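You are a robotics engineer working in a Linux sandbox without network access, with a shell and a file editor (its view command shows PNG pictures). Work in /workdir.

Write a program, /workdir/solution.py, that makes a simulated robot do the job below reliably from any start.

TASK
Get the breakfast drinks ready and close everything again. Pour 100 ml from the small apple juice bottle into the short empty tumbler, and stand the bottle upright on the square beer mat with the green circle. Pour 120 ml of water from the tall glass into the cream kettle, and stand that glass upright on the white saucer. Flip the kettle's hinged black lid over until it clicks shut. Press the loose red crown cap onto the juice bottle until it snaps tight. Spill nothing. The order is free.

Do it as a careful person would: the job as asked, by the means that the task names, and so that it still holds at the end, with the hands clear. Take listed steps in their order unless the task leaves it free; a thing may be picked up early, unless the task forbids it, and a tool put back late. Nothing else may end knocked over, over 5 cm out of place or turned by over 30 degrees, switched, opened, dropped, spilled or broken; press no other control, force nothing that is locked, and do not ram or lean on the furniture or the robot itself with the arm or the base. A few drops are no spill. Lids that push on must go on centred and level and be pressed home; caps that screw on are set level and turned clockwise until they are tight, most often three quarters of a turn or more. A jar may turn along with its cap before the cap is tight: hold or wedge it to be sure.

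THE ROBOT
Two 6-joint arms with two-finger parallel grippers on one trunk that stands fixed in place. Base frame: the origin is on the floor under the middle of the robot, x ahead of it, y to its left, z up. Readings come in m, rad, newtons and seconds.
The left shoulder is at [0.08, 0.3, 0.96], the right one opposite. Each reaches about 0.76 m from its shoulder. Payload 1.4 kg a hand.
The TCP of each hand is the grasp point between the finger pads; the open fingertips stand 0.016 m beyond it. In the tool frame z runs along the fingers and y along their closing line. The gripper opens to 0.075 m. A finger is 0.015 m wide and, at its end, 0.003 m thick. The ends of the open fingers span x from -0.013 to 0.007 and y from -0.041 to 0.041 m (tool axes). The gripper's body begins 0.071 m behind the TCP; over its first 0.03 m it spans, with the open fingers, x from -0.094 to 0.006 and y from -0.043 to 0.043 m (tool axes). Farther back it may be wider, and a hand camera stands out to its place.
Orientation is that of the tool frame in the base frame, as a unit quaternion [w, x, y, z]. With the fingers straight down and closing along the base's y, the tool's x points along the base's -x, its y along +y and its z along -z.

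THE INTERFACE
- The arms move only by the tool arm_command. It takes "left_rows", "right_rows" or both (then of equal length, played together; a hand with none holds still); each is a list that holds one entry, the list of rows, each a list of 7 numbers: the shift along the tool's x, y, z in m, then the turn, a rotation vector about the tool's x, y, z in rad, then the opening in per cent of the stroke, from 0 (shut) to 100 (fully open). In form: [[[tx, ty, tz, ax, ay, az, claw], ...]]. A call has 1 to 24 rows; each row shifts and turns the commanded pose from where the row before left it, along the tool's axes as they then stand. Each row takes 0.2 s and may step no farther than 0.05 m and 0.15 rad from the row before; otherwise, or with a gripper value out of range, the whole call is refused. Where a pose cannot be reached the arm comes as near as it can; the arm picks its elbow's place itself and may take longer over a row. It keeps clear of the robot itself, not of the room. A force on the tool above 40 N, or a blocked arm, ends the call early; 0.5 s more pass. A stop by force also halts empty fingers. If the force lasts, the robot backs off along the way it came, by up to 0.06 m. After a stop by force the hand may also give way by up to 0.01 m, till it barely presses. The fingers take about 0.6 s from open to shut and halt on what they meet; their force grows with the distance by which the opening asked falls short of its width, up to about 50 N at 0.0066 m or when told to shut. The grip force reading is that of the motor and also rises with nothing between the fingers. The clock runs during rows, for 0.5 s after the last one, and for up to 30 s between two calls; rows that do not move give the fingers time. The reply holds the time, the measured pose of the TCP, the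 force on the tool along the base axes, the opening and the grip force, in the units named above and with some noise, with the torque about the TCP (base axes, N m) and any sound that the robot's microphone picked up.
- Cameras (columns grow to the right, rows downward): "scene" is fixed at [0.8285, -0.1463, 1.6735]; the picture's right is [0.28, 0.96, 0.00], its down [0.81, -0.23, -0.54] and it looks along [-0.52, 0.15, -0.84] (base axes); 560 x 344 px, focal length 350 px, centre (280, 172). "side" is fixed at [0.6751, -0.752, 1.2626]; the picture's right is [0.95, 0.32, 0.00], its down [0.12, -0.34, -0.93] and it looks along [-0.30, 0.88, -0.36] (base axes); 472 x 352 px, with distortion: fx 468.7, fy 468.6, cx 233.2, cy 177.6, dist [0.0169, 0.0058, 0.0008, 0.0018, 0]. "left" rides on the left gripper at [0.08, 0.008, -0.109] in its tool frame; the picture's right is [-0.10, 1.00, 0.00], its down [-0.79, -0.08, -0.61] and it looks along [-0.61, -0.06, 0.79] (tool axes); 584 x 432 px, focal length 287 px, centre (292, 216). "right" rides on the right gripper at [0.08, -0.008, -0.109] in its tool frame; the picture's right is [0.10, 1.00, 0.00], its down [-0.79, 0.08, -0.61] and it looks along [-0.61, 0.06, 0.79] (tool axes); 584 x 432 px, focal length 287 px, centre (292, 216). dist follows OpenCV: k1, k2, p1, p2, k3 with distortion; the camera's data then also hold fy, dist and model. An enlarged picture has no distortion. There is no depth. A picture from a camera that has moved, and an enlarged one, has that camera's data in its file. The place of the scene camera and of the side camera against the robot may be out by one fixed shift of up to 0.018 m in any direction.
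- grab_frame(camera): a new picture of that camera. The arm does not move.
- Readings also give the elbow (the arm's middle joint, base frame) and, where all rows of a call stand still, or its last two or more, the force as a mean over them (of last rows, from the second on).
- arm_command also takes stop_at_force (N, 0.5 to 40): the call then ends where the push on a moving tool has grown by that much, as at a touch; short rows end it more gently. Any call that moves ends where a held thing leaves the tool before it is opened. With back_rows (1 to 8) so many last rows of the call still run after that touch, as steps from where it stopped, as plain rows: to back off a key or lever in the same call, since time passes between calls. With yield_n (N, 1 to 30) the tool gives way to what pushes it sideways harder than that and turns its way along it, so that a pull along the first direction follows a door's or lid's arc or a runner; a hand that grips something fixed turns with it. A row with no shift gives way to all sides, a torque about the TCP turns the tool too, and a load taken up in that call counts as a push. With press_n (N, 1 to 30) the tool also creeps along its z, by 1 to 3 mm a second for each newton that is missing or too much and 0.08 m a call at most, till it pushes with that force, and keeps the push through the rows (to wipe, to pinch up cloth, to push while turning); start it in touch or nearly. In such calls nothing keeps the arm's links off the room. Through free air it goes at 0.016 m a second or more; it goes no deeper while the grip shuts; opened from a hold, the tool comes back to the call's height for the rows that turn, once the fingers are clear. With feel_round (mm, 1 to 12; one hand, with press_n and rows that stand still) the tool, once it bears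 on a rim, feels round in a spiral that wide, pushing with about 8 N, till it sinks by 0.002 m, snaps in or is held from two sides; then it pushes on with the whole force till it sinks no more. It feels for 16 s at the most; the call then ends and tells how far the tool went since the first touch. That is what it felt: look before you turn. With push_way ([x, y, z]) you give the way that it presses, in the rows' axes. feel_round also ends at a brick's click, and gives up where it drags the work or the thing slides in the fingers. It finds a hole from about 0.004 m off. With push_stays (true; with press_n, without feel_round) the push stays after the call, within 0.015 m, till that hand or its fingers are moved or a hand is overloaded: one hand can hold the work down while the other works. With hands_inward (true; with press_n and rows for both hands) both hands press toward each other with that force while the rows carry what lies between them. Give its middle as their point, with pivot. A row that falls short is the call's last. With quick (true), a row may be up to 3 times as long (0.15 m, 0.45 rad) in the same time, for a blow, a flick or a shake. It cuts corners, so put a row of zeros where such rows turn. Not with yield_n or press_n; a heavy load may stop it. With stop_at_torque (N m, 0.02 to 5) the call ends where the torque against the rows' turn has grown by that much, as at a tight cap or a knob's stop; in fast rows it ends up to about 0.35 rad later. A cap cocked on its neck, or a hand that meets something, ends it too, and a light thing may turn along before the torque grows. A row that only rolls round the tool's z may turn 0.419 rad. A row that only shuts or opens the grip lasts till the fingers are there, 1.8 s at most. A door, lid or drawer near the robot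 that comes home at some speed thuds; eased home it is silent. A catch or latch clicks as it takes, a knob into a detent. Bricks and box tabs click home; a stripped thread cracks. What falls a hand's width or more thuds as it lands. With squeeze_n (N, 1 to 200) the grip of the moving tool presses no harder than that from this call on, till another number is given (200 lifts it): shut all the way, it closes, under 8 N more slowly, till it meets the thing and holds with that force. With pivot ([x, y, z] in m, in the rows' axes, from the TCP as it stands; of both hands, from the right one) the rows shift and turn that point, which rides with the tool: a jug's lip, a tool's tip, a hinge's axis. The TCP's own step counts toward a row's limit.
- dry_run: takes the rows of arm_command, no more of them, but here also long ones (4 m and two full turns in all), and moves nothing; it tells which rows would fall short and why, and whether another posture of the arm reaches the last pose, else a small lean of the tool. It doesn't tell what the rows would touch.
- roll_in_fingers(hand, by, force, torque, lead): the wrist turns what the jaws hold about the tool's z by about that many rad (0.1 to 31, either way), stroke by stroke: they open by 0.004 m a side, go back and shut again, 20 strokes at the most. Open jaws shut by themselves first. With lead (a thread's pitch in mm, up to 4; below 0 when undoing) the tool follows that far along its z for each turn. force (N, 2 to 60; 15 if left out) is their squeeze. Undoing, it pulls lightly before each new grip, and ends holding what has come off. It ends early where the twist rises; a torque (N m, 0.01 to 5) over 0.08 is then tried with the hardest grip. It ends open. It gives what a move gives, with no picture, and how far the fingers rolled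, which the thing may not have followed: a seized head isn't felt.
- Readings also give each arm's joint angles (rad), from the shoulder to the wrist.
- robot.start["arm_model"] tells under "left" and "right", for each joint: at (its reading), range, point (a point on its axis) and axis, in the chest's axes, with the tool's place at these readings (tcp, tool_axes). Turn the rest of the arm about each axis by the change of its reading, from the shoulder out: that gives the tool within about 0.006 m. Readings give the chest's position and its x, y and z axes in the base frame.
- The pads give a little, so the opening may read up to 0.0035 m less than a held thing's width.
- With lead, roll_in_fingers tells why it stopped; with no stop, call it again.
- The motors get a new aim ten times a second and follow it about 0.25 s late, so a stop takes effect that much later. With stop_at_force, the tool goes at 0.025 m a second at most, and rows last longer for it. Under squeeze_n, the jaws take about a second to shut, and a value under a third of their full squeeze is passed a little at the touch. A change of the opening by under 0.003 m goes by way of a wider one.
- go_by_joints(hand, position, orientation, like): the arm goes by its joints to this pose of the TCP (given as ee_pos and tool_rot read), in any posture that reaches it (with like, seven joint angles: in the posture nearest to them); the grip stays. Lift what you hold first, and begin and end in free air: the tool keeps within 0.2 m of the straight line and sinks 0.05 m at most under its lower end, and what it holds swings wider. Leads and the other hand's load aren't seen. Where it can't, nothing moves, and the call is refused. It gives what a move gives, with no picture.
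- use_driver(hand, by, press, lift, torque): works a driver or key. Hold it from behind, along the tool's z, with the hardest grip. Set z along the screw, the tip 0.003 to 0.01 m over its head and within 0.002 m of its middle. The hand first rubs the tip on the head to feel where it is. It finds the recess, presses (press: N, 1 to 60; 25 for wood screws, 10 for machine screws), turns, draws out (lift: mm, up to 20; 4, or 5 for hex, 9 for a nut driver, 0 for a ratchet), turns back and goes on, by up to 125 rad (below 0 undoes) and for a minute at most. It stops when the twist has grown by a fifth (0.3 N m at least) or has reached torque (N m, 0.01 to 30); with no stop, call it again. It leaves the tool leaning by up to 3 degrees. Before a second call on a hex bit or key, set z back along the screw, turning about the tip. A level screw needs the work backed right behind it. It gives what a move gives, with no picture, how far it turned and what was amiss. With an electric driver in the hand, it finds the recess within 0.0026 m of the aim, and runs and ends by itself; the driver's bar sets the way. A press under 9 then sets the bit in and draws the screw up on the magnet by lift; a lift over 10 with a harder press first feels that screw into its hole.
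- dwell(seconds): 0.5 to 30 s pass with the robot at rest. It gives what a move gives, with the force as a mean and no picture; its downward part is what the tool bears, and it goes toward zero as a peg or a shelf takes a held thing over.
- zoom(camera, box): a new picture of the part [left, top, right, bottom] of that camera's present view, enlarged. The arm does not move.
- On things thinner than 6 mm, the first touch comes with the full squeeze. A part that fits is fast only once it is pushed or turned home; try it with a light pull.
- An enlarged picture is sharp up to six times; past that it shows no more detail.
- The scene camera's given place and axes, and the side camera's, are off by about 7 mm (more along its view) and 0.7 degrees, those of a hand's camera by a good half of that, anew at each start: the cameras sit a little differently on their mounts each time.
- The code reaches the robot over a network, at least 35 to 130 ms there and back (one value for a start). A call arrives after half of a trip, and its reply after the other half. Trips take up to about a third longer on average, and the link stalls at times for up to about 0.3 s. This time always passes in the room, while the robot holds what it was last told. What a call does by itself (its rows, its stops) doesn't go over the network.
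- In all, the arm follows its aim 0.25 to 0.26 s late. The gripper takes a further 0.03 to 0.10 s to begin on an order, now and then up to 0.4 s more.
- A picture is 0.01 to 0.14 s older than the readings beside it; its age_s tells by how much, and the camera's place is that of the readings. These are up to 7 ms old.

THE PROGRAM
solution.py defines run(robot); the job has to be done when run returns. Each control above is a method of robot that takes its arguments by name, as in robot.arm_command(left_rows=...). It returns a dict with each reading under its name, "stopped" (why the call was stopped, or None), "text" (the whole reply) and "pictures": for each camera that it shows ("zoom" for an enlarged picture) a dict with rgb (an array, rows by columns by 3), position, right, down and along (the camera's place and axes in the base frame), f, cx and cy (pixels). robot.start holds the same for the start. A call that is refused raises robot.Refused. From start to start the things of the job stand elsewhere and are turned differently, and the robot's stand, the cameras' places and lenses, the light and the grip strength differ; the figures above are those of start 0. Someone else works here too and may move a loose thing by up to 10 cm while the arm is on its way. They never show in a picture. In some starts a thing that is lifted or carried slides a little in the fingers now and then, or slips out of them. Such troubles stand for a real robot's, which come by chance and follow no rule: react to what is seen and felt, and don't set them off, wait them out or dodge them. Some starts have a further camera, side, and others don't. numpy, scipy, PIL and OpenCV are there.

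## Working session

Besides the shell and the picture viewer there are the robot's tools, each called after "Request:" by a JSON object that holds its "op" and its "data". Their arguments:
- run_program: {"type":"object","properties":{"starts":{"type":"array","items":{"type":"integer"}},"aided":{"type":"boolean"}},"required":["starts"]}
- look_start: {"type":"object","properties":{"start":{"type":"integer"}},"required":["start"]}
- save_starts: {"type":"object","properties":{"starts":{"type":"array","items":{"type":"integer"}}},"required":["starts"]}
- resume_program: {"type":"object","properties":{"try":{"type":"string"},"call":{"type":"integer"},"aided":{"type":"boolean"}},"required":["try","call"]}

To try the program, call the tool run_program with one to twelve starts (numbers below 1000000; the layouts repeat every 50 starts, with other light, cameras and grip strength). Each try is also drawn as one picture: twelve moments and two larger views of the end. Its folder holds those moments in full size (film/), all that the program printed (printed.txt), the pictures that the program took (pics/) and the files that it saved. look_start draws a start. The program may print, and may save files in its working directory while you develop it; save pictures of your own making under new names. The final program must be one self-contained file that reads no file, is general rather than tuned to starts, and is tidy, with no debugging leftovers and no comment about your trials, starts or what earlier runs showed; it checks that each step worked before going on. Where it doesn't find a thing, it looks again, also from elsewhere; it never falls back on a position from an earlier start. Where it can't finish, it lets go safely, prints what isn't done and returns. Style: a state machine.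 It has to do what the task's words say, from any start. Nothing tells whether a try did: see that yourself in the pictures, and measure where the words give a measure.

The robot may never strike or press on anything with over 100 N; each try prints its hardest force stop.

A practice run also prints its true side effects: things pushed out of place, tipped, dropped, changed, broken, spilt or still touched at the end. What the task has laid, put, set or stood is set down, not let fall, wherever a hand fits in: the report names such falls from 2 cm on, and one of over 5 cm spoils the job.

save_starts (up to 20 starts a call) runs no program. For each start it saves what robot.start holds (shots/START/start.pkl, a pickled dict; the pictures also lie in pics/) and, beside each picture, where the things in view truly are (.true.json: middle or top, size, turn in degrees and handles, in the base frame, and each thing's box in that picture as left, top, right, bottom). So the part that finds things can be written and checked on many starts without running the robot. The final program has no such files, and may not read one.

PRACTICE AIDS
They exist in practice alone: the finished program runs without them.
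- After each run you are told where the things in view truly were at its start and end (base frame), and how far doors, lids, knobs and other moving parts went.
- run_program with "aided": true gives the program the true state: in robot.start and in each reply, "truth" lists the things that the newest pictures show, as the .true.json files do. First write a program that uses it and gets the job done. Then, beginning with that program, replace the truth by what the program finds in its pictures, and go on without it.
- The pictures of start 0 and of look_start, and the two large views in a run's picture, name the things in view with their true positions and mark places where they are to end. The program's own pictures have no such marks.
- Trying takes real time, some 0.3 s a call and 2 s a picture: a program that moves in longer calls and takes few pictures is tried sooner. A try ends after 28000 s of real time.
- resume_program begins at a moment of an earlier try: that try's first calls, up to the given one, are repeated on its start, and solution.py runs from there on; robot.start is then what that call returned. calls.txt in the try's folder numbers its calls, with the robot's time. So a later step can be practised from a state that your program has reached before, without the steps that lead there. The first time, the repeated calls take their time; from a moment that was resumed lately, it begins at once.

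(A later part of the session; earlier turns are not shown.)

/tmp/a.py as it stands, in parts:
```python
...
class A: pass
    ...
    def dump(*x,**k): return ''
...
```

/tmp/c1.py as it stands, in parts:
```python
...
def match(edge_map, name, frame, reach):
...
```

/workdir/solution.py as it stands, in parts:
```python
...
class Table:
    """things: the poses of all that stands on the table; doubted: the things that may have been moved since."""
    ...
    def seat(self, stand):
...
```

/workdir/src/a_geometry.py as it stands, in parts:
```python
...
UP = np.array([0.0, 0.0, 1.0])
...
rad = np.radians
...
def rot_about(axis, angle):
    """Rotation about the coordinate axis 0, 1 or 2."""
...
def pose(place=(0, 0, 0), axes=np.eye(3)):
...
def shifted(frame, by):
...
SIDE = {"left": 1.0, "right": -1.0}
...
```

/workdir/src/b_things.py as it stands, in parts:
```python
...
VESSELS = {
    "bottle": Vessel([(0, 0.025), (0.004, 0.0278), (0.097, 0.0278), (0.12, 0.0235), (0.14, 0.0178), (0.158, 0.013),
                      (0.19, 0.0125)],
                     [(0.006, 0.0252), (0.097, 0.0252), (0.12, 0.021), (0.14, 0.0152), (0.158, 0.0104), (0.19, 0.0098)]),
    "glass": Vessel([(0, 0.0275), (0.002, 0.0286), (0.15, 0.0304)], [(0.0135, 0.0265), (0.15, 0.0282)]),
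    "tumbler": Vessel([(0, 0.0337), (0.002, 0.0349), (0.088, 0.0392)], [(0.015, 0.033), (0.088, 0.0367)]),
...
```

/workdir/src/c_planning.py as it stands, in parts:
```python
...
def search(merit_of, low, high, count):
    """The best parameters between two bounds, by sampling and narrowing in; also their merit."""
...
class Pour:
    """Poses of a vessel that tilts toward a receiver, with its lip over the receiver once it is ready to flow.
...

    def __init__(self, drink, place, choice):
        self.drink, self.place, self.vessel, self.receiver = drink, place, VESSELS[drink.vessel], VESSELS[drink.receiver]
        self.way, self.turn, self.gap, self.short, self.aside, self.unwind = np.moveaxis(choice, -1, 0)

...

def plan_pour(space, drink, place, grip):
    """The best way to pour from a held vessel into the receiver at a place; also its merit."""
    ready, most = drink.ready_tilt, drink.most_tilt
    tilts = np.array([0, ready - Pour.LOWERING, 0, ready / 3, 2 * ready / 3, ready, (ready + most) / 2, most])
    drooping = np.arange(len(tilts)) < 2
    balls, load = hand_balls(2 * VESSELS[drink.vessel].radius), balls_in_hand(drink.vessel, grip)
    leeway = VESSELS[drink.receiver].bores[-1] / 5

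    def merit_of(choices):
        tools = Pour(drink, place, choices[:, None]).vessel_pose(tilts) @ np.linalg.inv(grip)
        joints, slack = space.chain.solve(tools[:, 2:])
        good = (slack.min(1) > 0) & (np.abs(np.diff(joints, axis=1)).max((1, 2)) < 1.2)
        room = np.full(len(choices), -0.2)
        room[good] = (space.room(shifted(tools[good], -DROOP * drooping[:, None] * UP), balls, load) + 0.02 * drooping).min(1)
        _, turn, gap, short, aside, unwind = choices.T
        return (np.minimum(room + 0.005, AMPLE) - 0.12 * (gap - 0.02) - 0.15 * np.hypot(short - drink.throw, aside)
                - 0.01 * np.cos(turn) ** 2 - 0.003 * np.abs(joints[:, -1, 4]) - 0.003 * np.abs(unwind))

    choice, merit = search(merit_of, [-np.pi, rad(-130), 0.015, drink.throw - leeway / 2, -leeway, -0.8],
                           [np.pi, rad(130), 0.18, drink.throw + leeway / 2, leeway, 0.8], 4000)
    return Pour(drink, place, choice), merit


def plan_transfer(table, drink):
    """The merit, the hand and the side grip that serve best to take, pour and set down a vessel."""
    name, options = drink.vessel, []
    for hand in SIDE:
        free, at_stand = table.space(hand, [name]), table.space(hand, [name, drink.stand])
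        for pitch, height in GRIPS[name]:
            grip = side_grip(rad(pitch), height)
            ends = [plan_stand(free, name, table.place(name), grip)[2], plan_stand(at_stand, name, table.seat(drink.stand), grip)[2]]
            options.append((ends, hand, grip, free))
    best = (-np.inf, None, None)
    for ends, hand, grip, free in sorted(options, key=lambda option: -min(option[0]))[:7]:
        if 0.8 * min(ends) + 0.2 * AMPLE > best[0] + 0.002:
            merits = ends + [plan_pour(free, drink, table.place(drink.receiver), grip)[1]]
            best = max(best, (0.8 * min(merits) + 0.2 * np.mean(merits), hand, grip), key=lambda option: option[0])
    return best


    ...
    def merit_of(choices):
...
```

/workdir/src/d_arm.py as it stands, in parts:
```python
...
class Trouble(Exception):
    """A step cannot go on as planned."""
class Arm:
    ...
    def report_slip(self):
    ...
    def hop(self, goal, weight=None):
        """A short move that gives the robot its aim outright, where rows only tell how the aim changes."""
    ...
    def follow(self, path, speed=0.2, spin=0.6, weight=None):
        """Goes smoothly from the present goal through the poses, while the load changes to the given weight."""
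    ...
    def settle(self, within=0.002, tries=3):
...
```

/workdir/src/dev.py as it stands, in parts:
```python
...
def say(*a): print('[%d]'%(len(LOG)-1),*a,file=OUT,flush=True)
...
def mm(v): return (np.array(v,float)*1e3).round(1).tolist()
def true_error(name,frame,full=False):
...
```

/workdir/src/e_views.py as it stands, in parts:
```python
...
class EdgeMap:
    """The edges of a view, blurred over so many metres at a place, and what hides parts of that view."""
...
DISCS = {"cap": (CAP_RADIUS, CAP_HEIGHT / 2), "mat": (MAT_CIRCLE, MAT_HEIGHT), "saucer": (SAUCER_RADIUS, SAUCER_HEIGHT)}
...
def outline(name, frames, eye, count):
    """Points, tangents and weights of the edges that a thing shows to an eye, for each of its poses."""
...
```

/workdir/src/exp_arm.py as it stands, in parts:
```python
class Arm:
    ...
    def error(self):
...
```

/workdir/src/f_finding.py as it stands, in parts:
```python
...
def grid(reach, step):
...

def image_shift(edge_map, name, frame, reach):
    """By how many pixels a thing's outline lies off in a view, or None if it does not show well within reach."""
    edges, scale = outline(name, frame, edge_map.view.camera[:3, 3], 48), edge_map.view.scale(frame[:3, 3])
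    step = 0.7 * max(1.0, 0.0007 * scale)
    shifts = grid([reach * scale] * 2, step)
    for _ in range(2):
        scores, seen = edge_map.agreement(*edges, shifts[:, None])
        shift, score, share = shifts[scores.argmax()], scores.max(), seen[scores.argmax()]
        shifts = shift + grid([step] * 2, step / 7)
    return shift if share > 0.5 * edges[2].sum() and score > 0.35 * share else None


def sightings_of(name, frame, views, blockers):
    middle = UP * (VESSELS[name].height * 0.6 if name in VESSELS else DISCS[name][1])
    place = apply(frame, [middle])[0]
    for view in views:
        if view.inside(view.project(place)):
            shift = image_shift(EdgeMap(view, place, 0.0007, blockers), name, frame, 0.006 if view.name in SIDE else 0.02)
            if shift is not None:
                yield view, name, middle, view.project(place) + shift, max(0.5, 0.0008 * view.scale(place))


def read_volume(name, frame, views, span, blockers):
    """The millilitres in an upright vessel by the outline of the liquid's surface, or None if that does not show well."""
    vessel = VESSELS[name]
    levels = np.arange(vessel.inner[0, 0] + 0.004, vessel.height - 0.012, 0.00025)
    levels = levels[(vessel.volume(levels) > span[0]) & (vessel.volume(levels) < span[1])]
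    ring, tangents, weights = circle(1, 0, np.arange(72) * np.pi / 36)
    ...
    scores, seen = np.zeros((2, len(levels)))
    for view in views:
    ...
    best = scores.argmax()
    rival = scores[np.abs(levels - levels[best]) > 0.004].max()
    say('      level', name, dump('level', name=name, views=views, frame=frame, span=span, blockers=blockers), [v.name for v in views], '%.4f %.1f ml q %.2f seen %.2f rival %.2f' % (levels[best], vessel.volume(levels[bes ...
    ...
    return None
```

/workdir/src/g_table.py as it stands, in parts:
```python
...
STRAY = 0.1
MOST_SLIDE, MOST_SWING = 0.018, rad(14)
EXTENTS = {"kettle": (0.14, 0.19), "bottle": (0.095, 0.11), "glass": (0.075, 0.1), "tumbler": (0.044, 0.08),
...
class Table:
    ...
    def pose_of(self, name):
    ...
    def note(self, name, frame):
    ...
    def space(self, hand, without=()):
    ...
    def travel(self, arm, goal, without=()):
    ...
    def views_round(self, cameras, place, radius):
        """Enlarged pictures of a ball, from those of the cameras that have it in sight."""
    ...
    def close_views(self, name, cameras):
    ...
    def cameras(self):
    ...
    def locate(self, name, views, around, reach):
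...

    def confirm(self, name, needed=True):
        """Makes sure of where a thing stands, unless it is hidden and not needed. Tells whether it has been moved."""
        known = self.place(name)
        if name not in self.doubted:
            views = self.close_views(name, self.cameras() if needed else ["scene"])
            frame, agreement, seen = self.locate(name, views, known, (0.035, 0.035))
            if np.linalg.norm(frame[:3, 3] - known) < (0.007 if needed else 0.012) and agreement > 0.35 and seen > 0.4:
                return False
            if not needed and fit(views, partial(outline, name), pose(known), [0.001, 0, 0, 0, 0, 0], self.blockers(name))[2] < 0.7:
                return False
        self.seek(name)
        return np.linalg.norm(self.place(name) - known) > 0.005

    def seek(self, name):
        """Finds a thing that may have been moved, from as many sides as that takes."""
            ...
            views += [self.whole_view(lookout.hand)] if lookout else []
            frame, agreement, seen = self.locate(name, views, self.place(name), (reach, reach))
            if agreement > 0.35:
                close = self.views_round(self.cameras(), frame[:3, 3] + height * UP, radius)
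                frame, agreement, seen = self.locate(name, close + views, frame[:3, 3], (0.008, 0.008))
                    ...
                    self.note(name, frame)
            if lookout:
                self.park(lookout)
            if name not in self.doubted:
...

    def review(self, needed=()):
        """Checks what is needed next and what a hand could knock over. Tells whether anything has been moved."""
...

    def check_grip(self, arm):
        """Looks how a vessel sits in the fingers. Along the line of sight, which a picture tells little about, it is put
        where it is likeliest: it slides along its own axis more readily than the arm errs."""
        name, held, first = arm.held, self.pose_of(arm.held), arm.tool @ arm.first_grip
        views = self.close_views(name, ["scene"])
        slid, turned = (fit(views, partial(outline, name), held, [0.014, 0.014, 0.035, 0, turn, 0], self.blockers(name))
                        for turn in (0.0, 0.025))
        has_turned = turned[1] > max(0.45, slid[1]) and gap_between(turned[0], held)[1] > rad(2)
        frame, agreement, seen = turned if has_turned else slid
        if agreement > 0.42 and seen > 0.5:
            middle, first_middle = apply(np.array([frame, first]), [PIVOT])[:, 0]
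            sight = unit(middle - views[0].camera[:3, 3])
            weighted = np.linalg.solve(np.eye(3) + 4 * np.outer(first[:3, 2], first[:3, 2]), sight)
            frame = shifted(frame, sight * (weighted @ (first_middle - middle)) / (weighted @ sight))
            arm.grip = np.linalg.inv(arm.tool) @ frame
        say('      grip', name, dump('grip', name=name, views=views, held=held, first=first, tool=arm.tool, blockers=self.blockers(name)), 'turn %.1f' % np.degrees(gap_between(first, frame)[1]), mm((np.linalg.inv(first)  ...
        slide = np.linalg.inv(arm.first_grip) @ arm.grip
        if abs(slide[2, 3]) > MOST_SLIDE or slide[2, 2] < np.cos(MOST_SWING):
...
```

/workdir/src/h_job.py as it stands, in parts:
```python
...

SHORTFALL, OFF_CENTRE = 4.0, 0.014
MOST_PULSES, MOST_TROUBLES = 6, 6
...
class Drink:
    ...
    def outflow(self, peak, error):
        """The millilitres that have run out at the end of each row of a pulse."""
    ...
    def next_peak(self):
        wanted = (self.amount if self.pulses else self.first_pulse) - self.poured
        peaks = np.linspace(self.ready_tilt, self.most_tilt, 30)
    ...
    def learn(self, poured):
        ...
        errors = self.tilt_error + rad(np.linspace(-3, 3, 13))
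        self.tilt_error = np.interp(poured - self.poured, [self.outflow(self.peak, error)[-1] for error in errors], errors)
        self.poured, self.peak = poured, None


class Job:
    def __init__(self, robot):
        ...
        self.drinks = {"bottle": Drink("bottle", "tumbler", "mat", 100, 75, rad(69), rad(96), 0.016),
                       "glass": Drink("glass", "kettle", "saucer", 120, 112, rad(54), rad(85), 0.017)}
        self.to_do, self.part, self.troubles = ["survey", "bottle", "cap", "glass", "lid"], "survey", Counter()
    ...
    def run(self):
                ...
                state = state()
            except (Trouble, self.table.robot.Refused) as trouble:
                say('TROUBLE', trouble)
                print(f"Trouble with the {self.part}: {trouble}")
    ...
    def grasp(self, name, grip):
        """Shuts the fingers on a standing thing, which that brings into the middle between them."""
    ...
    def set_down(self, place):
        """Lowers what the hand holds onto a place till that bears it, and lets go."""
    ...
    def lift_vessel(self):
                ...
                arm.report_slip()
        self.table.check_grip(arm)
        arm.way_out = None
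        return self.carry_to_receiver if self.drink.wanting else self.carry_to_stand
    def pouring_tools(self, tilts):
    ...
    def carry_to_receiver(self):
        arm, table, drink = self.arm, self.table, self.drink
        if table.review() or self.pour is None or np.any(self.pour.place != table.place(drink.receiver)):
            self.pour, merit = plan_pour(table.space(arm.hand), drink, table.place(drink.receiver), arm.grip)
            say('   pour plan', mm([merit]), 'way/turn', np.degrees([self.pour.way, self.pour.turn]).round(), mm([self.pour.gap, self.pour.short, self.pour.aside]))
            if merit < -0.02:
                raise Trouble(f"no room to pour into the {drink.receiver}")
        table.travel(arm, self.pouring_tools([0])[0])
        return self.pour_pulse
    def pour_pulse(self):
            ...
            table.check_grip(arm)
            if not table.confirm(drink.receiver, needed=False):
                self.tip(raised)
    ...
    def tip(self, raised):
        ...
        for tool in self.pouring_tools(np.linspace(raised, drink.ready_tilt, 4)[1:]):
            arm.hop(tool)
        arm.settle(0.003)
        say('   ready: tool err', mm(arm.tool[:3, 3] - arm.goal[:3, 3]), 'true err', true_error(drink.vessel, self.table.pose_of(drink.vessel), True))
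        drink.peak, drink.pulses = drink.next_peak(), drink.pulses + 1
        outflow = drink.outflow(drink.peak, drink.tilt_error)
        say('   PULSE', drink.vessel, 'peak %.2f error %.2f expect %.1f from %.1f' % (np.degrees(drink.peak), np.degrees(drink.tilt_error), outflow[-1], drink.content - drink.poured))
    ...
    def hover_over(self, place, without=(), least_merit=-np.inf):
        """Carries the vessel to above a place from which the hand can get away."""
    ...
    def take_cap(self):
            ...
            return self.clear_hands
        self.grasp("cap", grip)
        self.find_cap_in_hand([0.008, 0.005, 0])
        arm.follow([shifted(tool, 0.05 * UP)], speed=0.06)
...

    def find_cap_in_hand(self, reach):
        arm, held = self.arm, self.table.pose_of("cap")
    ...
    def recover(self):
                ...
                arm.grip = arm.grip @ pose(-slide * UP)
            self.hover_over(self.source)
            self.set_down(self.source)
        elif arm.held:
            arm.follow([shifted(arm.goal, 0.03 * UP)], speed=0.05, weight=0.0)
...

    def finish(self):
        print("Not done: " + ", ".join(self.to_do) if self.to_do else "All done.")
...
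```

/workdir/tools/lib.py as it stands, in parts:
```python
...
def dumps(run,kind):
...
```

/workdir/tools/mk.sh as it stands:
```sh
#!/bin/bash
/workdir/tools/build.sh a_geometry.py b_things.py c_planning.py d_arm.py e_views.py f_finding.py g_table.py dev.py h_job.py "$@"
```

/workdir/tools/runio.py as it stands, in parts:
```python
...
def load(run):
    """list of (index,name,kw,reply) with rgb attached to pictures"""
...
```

```bash
cd /workdir && for r in runs/016_* runs/017_*; do echo -n "$(basename $r): "; grep -h "PULSE\|POURED" $r/out.txt | awk '{ if ($2=="PULSE") printf "%s pk%.1f ", substr($3,1,1), $5; else printf "got %s exp %s err %s | ", $4, $6, $9}' | tr -d ')'; echo; done
```

```text
016_start1: g pk78.9 got 112.6 exp 110.0 err 0.30 | g pk78.3 got 116.0 exp 119.9 err -0.50 | 
016_start10: g pk78.8 got 109.2 exp 110.0 err -0.10 | g pk78.8 g pk78.8 got 121.7 exp 119.9 err 0.19 | b pk87.3 got 54.3 exp 75.0 err -1.86 | b pk90.5 got 88.9 exp 100.0 err -2.92 | b pk90.4 got 99.0 exp 100.0 err -3.06 | 
016_start8: b pk87.2 got 67.8 exp 75.0 err -0.63 | b pk88.8 got 100.0 exp 99.9 err -0.63 | g pk78.9 got 118.3 exp 110.0 err 0.96 | 
017_start0: g pk79.2 got 120.0 exp 112.0 err 0.93 | b pk87.5 got 76.9 exp 75.0 err 0.17 | b pk88.0 got 103.7 exp 99.9 err 0.57 | 
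017_start1: g pk79.1 got 105.2 exp 112.0 err -0.79 | 
017_start10: g pk79.0 got 113.2 exp 112.0 err 0.14 | g pk78.2 got 114.3 exp 119.8 err -1.18 | g pk79.5 got 115.5 exp 119.9 err -2.27 | g pk80.4 got 123.5 exp 119.8 err -1.56 | b pk87.2 got 69.6 exp 75.0 err -0.47 | b pk88.6 got 95.3 exp 100.0 err -0.95 | b pk87.8 got 103.7 exp 99.9 err -0.34 | 
017_start18: g pk79.1 got 117.1 exp 112.0 err 0.60 | b pk87.2 got 71.5 exp 75.0 err -0.31 | b pk88.4 got 90.7 exp 100.0 err -1.30 | b pk88.6 got 101.8 exp 100.0 err -1.06 | 
017_start21: g pk78.7 got 127.5 exp 112.0 err 1.81 | b pk87.2 got 67.8 exp 75.0 err -0.63 | b pk88.9 got 97.2 exp 99.9 err -0.91 | 
017_start4: g pk79.4 got 114.8 exp 112.0 err 0.32 | g pk78.3 got 121.6 exp 119.8 err 0.66 | b pk87.3 got 80.6 exp 75.0 err 0.49 | b pk87.4 got 96.3 exp 99.9 err 0.06 | 
017_start5: g pk79.1 got 111.4 exp 112.0 err -0.07 | g pk78.7 got 122.8 exp 119.9 err 0.42 | b pk87.2 got 56.1 exp 75.0 err -1.70 | b pk90.2 got 98.1 exp 100.0 err -1.87 | 
017_start7: b pk87.2 got 71.5 exp 75.0 err -0.31 | b pk88.4 got 105.6 exp 100.0 err 0.25 | g pk79.1 got 114.3 exp 112.0 err 0.26 | g pk78.2 got 114.9 exp 119.8 err -1.08 | g pk79.5 got 117.1 exp 119.9 err -1.71 | 
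```

```bash
cd /workdir && rm -rf old/src_before_018 && cp -r src old/src_before_018 && python3 - <<'E'
import re
def sub(f,a,b,cnt=1):
    s=open('src/'+f).read(); assert s.count(a)>=1,(f,a); assert cnt!=1 or s.count(a)==1,(f,a,s.count(a)); open('src/'+f,'w').write(s.replace(a,b))
def between(f,a,b,new):
    s=open('src/'+f).read(); i=s.index(a); j=s.index(b,i) if b else len(s); open('src/'+f,'w').write(s[:i]+new+s[j:])

between('f_finding.py','def image_shift(','def sightings_of(','''def match(edge_map, name, frame, reach):
    """The shift in pixels, within reach, by which a thing's outline suits a view best; the agreement and the share in sight."""
    edges, scale = outline(name, frame, edge_map.view.camera[:3, 3], 48), edge_map.view.scale(frame[:3, 3])
    step = 0.7 * max(1.0, 0.0007 * scale)
    shifts = grid([reach * scale] * 2, step)
    for _ in range(2):
        scores, seen = np.array(edge_map.agreement(*edges, shifts[:, None])) / max(edges[2].sum(), 1)
        shift, score, share = shifts[scores.argmax()], scores.max(), seen[scores.argmax()]
        shifts = shift + grid([step] * 2, step / 7)
    return shift, score, share


def image_shift(edge_map, name, frame, reach):
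    """By how many pixels a thing's outline lies off in a view, or None if it does not show well within reach."""
    shift, score, share = match(edge_map, name, frame, reach)
    return shift if share > 0.5 and score > 0.35 * share else None


def presence(name, frame, views, blockers):
    """The summed agreement and share in sight of a thing's outline, where each view may be off by its camera's error."""
    return sum((np.array(match(EdgeMap(view, frame[:3, 3], 0.0007, blockers), name, frame, 0.008 if view.name in SIDE else 0.005)[1:])
                for view in views), np.zeros(2))


''')
sub('f_finding.py',"rival = scores[np.abs(levels - levels[best]) > 0.004].max()","rival = scores[np.abs(levels - levels[best]) > 0.004].max(initial=0)")

between('g_table.py','    def confirm(','    def seek(','''    def confirm(self, name, needed=True):
        """Makes sure of where a thing stands, unless it is hidden and not needed. Tells whether it has been moved."""
        known = self.place(name)
        if name not in self.doubted:
            views, blockers = self.close_views(name, self.cameras() if needed else ["scene"]), self.blockers(name)
            here, seen = presence(name, pose(known), views, blockers)
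            elsewhere, _ = presence(name, self.locate(name, views, known, (0.035, 0.035))[0], views, blockers)
            say('      presence', name, 'q %.2f seen %.2f ratio %.2f' % (here / max(seen, 0.01), seen, here / max(elsewhere, 0.01)))
            if (seen > 0.4 and here > max(0.3 * seen, 0.9 * elsewhere)) or (seen < 0.7 and not needed):
                return False
        self.seek(name)
        return np.linalg.norm(self.place(name) - known) > 0.005

''')
between('g_table.py','            if agreement > 0.35:\n                close','            if lookout:\n                self.park','''            if agreement > 0.25:
                close = self.views_round(self.cameras(), frame[:3, 3] + height * UP, radius) + views
                frame = self.locate(name, close, frame[:3, 3], (0.008, 0.008))[0]
                score, seen = presence(name, frame, close, self.blockers(name))
                say('      found', name, 'q %.2f seen %.2f' % (score / max(seen, 0.01), seen))
                if seen > 1.2 and score > (0.55 if name in DISCS else 0.4) * seen:
                    self.note(name, frame)
''')
sub('g_table.py',"frame, agreement, seen = self.locate(name, views, self.place(name), (reach, reach))","frame, agreement, _ = self.locate(name, views, self.place(name), (reach, reach))")
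between('g_table.py','    def check_grip(',None,'''    def check_grip(self, arm):
        """Looks whether an upright vessel has swung or slid in the fingers; the arm's own error only shifts the picture."""
        name, place = arm.held, self.pose_of(arm.held)[:3, 3]
        swings, slides = (values.ravel() for values in np.meshgrid(SWINGS, SLIDES))
        grips = pose(axes=rot_about(1, swings)) @ arm.first_grip @ pose(-slides[:, None] * UP)
        shifts = grid([0.006, 0.006], 0.0015)[:, None, None]
        oddness = 800 * (shifts ** 2).sum((-1, -2)) + 0.34 * np.abs(swings) + 3 * slides
        for view in self.close_views(name, ["scene"]):
            edges, edge_map = outline(name, arm.tool @ grips, view.camera[:3, 3], 48), EdgeMap(view, place, 0.0008, self.blockers(name))
            scores, seen = np.array(edge_map.agreement(*edges, shifts * view.scale(place))) / edges[2].shape[-1]
            best = np.unravel_index((scores - oddness).argmax(), scores.shape)
            say('      grip', name, dump('grip', name=name, views=[view], held=self.pose_of(name), first=arm.tool @ arm.first_grip, tool=arm.tool, blockers=self.blockers(name)), 'swing %.0f slide %.0f' % (np.degrees(swings[best[1]]), 1e3 * slides[best[1]]), 'q %.2f seen %.2f' % (scores[best] / max(seen[best], 0.01), seen[best]), 'err', true_error(name, arm.tool @ grips[best[1]], True))
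            if seen[best] > 0.5 and scores[best] > 0.4 * seen[best]:
                arm.grip = grips[best[1]]
                if slides[best[1]] >= MOST_SLIDE or abs(swings[best[1]]) >= MOST_SWING:
                    arm.report_slip()
''')
sub('g_table.py',"MOST_SLIDE, MOST_SWING = 0.018, rad(14)","SLIDES, SWINGS = np.arange(4) * 0.01, rad(np.arange(-16, 17))\nMOST_SLIDE, MOST_SWING = 0.018, rad(12)")

# keep the former pour while it is still good
sub('c_planning.py','''def plan_pour(space, drink, place, grip):
    """The best way to pour from a held vessel into the receiver at a place; also its merit."""''','''def plan_pour(space, drink, place, grip, former=None):
    """The best way to pour from a held vessel into the receiver at a place, or the former way while that is as good."""''')
sub('c_planning.py','''    choice, merit = search(merit_of, [-np.pi, rad(-130), 0.015, drink.throw - leeway / 2, -leeway, -0.8],
                           [np.pi, rad(130), 0.18, drink.throw + leeway / 2, leeway, 0.8], 4000)
    return Pour(drink, place, choice), merit
''','''    if former and merit_of(former.choice[None])[0] > min(former.merit - 0.002, 0.015):
        return Pour(drink, place, former.choice, former.merit)
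    return Pour(drink, place, *search(merit_of, [-np.pi, rad(-130), 0.015, drink.throw - leeway / 2, -leeway, -0.8],
                                      [np.pi, rad(130), 0.18, drink.throw + leeway / 2, leeway, 0.8], 4000))
''')
sub('c_planning.py','''    def __init__(self, drink, place, choice):
        self.drink, self.place, self.vessel, self.receiver = drink, place, VESSELS[drink.vessel], VESSELS[drink.receiver]
''','''    def __init__(self, drink, place, choice, merit=None):
        self.drink, self.place, self.choice, self.merit = drink, place, choice, merit
        self.vessel, self.receiver = VESSELS[drink.vessel], VESSELS[drink.receiver]
''')
sub('c_planning.py',"table.place(drink.receiver), grip)[1]]","table.place(drink.receiver), grip).merit]")

between('h_job.py','        if table.review() or self.pour is None','        table.travel(arm, self.pouring_tools([0])[0])','''        table.review()
        self.pour = plan_pour(table.space(arm.hand), drink, table.place(drink.receiver), arm.grip, self.pour)
        say('   pour plan', mm([self.pour.merit]), 'way/turn', np.degrees([self.pour.way, self.pour.turn]).round(), mm([self.pour.gap, self.pour.short, self.pour.aside]))
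        if self.pour.merit < -0.02:
            raise Trouble(f"no room to pour into the {drink.receiver}")
''')
sub('h_job.py','''            table.check_grip(arm)
            if not table.confirm(drink.receiver, needed=False):''','''            if not table.confirm(drink.receiver, needed=False):''')
sub('h_job.py','''            arm.hop(tool)
        arm.settle(0.003)
        say('   ready''','''            arm.hop(tool)
        say('   before ready: tool err', mm(arm.tool[:3, 3] - arm.goal[:3, 3]), 'tilt miss %.2f' % np.degrees(np.arccos((arm.tool @ arm.grip)[2, 2]) - drink.ready_tilt))
        arm.settle(0.0, 1)
        arm.settle(0.005, 2)
        say('   ready''')
sub('h_job.py',"""say('   ready: tool err', mm(arm.tool[:3, 3] - arm.goal[:3, 3]),""","""say('   ready: tool err', mm(arm.tool[:3, 3] - arm.goal[:3, 3]), 'tilt miss %.2f' % np.degrees(np.arccos((arm.tool @ arm.grip)[2, 2]) - drink.ready_tilt),""")
sub('h_job.py',"SHORTFALL, OFF_CENTRE = 4.0, 0.014","SHORTFALL, LEAST_PULSE, OFF_CENTRE = 4.5, 7.0, 0.014")
sub('h_job.py',"wanted = (self.amount if self.pulses else self.first_pulse) - self.poured","wanted = max((self.amount if self.pulses else self.first_pulse) - self.poured, LEAST_PULSE)")
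sub('h_job.py','''        self.tilt_error = np.interp(poured - self.poured, [self.outflow(self.peak, error)[-1] for error in errors], errors)
''','''        error = np.interp(poured - self.poured, [self.outflow(self.peak, error)[-1] for error in errors], errors)
        self.tilt_error += (error - self.tilt_error) * (1.0 if self.pulses == 1 else 0.6)
''')
sub('h_job.py','"saucer", 120, 112,','"saucer", 120, 102,')
sub('h_job.py','''        self.grasp("cap", grip)
''','''        tool = self.centre_on_cap(tool)
        self.grasp("cap", grip)
''')
sub('h_job.py','''    def find_cap_in_hand(''','''    def centre_on_cap(self, tool):
        """Moves the open fingers to where the hand's own camera shows the cap; returns that pose."""
        arm, table = self.arm, self.table
        known = table.place("cap")
        frame, agreement, _ = table.locate("cap", table.close_views("cap", [arm.hand]), known, (0.012, 0.012))
        if agreement > 0.5 and np.linalg.norm(frame[:3, 3] - known) > 0.003:
            table.note("cap", frame)
            tool = shifted(tool, frame[:3, 3] - known)
            arm.follow([shifted(tool, 0.006 * UP), tool], speed=0.03)
            arm.settle()
        return tool

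    def find_cap_in_hand(''')
E
grep -n "plan_pour" src/*.py tools/*.py | grep -v exp; sed -n '/def recover/,$p' src/h_job.py | head -5
```

```text
src/c_planning.py:205:def plan_pour(space, drink, place, grip, former=None):
src/c_planning.py:241:            merits = ends + [plan_pour(free, drink, table.place(drink.receiver), grip).merit]
src/h_job.py:242:        self.pour = plan_pour(table.space(arm.hand), drink, table.place(drink.receiver), arm.grip, self.pour)
tools/plantest.py:19:            P,m2=plan_pour(T.space(h),d,T.place(d.receiver),g); up=(P.vessel_pose(np.zeros(1))@np.linalg.inv(g))[0]
    def recover(self):
        """Lets go safely of whatever is held, so that its part can be tried again."""
        arm, table = self.arm, self.table
        if self.troubles[self.part] > MOST_TROUBLES:
            table.doubted.clear()
```

```bash
cd /workdir && cat > /tmp/mv.py <<'E'
import sys,glob,os; sys.path.insert(0,'/workdir/tools')
from runio import load
import numpy as np
for p in sorted(glob.glob('/workdir/runs/'+sys.argv[1])):
    run=os.path.basename(p)
    try: L=load(run)
    except Exception as e: continue
    T={}; out=[]
    for i,(name,kw,rep,dt) in enumerate(L):
        for t in rep.get('truth') or []:
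            o=T.get(t['name']); T[t['name']]=t
            if o and 'centre' in t and t['name']!='kettle lid':
                d=np.linalg.norm(np.subtract(o['centre'],t['centre']))
                near=min(np.linalg.norm(np.subtract(rep[h+'_ee_pos'],t['centre'])) for h in ('left','right'))
                if d>0.004 and near>0.09: out.append((i,t['name'],round(d,3),round(near,2)))
    print(run,len(L),out[:6])
E
python3 /tmp/mv.py '01[2-7]_*'
```

```text
Traceback (most recent call last):
  File "/tmp/mv.py", line 9, in <module>
    for i,(name,kw,rep,dt) in enumerate(L):
          ^^^^^^^^^^^^^^^^
ValueError: not enough values to unpack (expected 4, got 3)
```

```bash
cd /workdir && sed -i 's/for i,(name,kw,rep,dt) in enumerate(L):/for i,(name,kw,rep,*_) in enumerate(L):/' /tmp/mv.py && python3 /tmp/mv.py '01[2-7]_*' | cut -c1-220; ls runs/017_start1 | head -20
```

```text
calls.txt
dump.pkl
film
film.png
log.pkl
out.txt
pics
printed.txt
solution.pyTraceback (most recent call last):
  File "/tmp/mv.py", line 14, in <module>
    near=min(np.linalg.norm(np.subtract(rep[h+'_ee_pos'],t['centre'])) for h in ('left','right'))
  File "/tmp/mv.py", line 14, in <genexpr>
    near=min(np.linalg.norm(np.subtract(rep[h+'_ee_pos'],t['centre'])) for h in ('left','right'))
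                                        ~~~^^^^^^^^^^^^^
KeyError: 'left_ee_pos'
```

```bash
cd /workdir && python3 - <<'E'
s=open('/tmp/mv.py').read()
s=s.replace("        for t in rep.get","        S=rep if 'left_ee_pos' in rep else S\n        for t in rep.get").replace("np.subtract(rep[h","np.subtract(S[h")
open('/tmp/mv.py','w').write(s)
E
python3 /tmp/mv.py '01[2-7]_*' | cut -c1-220; cp /tmp/mv.py tools/moved.py
```

```text
012_start1 65 [(59, 'apple juice bottle', np.float64(0.043), np.float64(0.1)), (61, 'apple juice bottle', np.float64(0.129), np.float64(0.16)), (61, 'whisky tumbler', np.float64(0.004), np.float64(0.15)), (61, 'beer mat'
012_start10 41 []
012_start20 35 []
013_start1 86 []
013_start20 84 []
013_start26 83 []
014_start0 17 []
014_start10 172 []
014_start2 172 []
014_start26 7 []
014_start7 173 []
015_start0 37 []
015_start1 37 []
015_start10 37 []
015_start11 37 []
015_start2 37 []
015_start3 37 []
015_start4 37 []
015_start5 37 []
015_start6 37 []
015_start7 37 []
015_start8 37 []
015_start9 37 []
016_start1 190 [(154, 'apple juice bottle', np.float64(0.105), np.float64(0.12)), (155, 'apple juice bottle', np.float64(0.563), np.float64(0.09)), (155, 'highball glass', np.float64(0.113), np.float64(0.32)), (155, 'lef
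016_start10 312 []
016_start8 239 []
017_start0 254 []
017_start1 312 [(188, 'apple juice bottle', np.float64(0.09), np.float64(0.3))]
017_start10 358 []
017_start18 360 []
017_start21 411 []
017_start4 249 []
017_start5 275 []
017_start7 416 []
```

```bash
cd /workdir && python3 - <<'E'
def sub(f,a,b,cnt=1):
    s=open('src/'+f).read(); assert s.count(a)==1,(f,a,s.count(a)); open('src/'+f,'w').write(s.replace(a,b))
sub('h_job.py','''            self.hover_over(self.source)
            self.set_down(self.source)
        elif arm.held:''','''            self.put_back()
        elif arm.held:''')
sub('h_job.py','''    def finish(self):''','''    def put_back(self):
        """Stands the vessel where it was taken from, or on its stand if there is no way back."""
        place = self.source
        try:
            self.hover_over(place, least_merit=-0.005)
        except Trouble:
            place = self.table.seat(self.drink.stand)
            self.hover_over(place, [self.drink.stand])
        self.set_down(place)

    def finish(self):''')
sub('h_job.py',"except (Trouble, self.table.robot.Refused) as trouble:","except (Trouble, ValueError, self.table.robot.Refused) as trouble:")
sub('h_job.py',"say('TROUBLE', trouble)","say('TROUBLE', repr(trouble), __import__('traceback').format_exc() if isinstance(trouble, ValueError) else '')")
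s=open('tools/plantest.py').read().replace("P,m2=plan_pour(T.space(h),d,T.place(d.receiver),g);","P=plan_pour(T.space(h),d,T.place(d.receiver),g); m2=P.merit;"); open('tools/plantest.py','w').write(s)
E
tools/mk.sh && python3 -m py_compile solution.py && cat > /tmp/t1.py <<'E'
exec(open('/workdir/tools/lib.py').read())
class A: pass
import itertools
for run in ('017_start1','017_start7'):
  for e in dumps(run,'grip'):
    if e['first'][2,2]<0.94: continue
    T=Table.__new__(Table); arm=A(); arm.held=e['name']; arm.tool=e['tool']; arm.grip=arm.first_grip=np.linalg.inv(e['tool'])@e['first']; arm.report_slip=lambda:print('SLIP')
    T.arms={'left':arm}; T.close_views=lambda *a:e['views']; T.blockers=lambda n:e['blockers']
    def say(*a): print(run,e['call'],*a)
    def dump(*a,**k): return ''
    t=time.time(); T.check_grip(arm)
  print(time.time()-t)
E
OMP_NUM_THREADS=1 python3 /tmp/t1.py | cut -c1-170
```

```text
017_start1 85       grip glass  swing 1 slide 0 q 0.62 seen 0.86 err [-0.8, 0.5, -0.0, 'tilt 1.3/1']
017_start1 103       grip glass  swing -3 slide 0 q 0.59 seen 0.90 err [6.1, -5.6, 4.4, 'tilt 3.6/4']
017_start1 169       grip bottle  swing 0 slide 0 q 0.71 seen 0.68 err [1.2, -1.1, 1.3, 'tilt 0.3/0']
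0.15889430046081543
017_start7 57       grip bottle  swing 0 slide 0 q 0.56 seen 0.96 err [-3.6, 0.4, -0.8, 'tilt 0.1/0']
017_start7 73       grip bottle  swing 0 slide 0 q 0.45 seen 0.93 err [-4.4, 2.0, 1.4, 'tilt 1.9/2']
017_start7 90       grip bottle  swing 0 slide 0 q 0.43 seen 0.93 err [-4.4, 1.5, 2.1, 'tilt 0.7/1']
017_start7 97       grip bottle  swing 0 slide 0 q 0.58 seen 0.91 err [-2.3, 3.5, -0.9, 'tilt 0.2/0']
017_start7 177       grip glass  swing 0 slide 0 q 0.64 seen 0.85 err [-2.7, -2.9, -0.8, 'tilt 0.2/1']
017_start7 192       grip glass  swing 0 slide 0 q 0.60 seen 0.95 err [-4.3, -3.7, -2.0, 'tilt 1.2/1']
017_start7 243       grip glass  swing 1 slide 0 q 0.68 seen 0.79 err [-1.0, -4.9, -0.2, 'tilt 0.9/0']
017_start7 293       grip glass  swing 0 slide 0 q 0.65 seen 0.77 err [-1.7, -4.2, 0.1, 'tilt 0.1/0']
017_start7 347       grip glass  swing 0 slide 0 q 0.58 seen 0.73 err [-1.0, -2.2, -0.3, 'tilt 0.3/2']
017_start7 361       grip glass  swing -1 slide 0 q 0.48 seen 0.94 err [-2.1, -2.3, -3.8, 'tilt 1.3/1']
017_start7 377       grip glass  swing 0 slide 0 q 0.47 seen 0.96 err [-2.2, -2.5, -5.2, 'tilt 9.7/10']
017_start7 384       grip glass  swing -1 slide 0 q 0.63 seen 0.88 err [-2.6, 1.0, -5.7, 'tilt 1.7/2']
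0.2729361057281494
```

```bash
cd /workdir && sed -i 's/rad(np.arange(-16, 17))/rad(np.arange(-16, 17, 2))/' src/g_table.py && tools/mk.sh && OMP_NUM_THREADS=1 python3 /tmp/t1.py | cut -c1-70 | awk '{printf "%s:%s/%s ",$2,$6,$8}'
```

```text
85:0/0 103:-2/0 169:0/0 :/ 57:0/0 73:0/0 90:0/0 97:0/0 177:0/0 192:0/0 243:0/0 293:0/0 347:0/0 361:0/0 377:0/0 384:-2/0 :/ 
```

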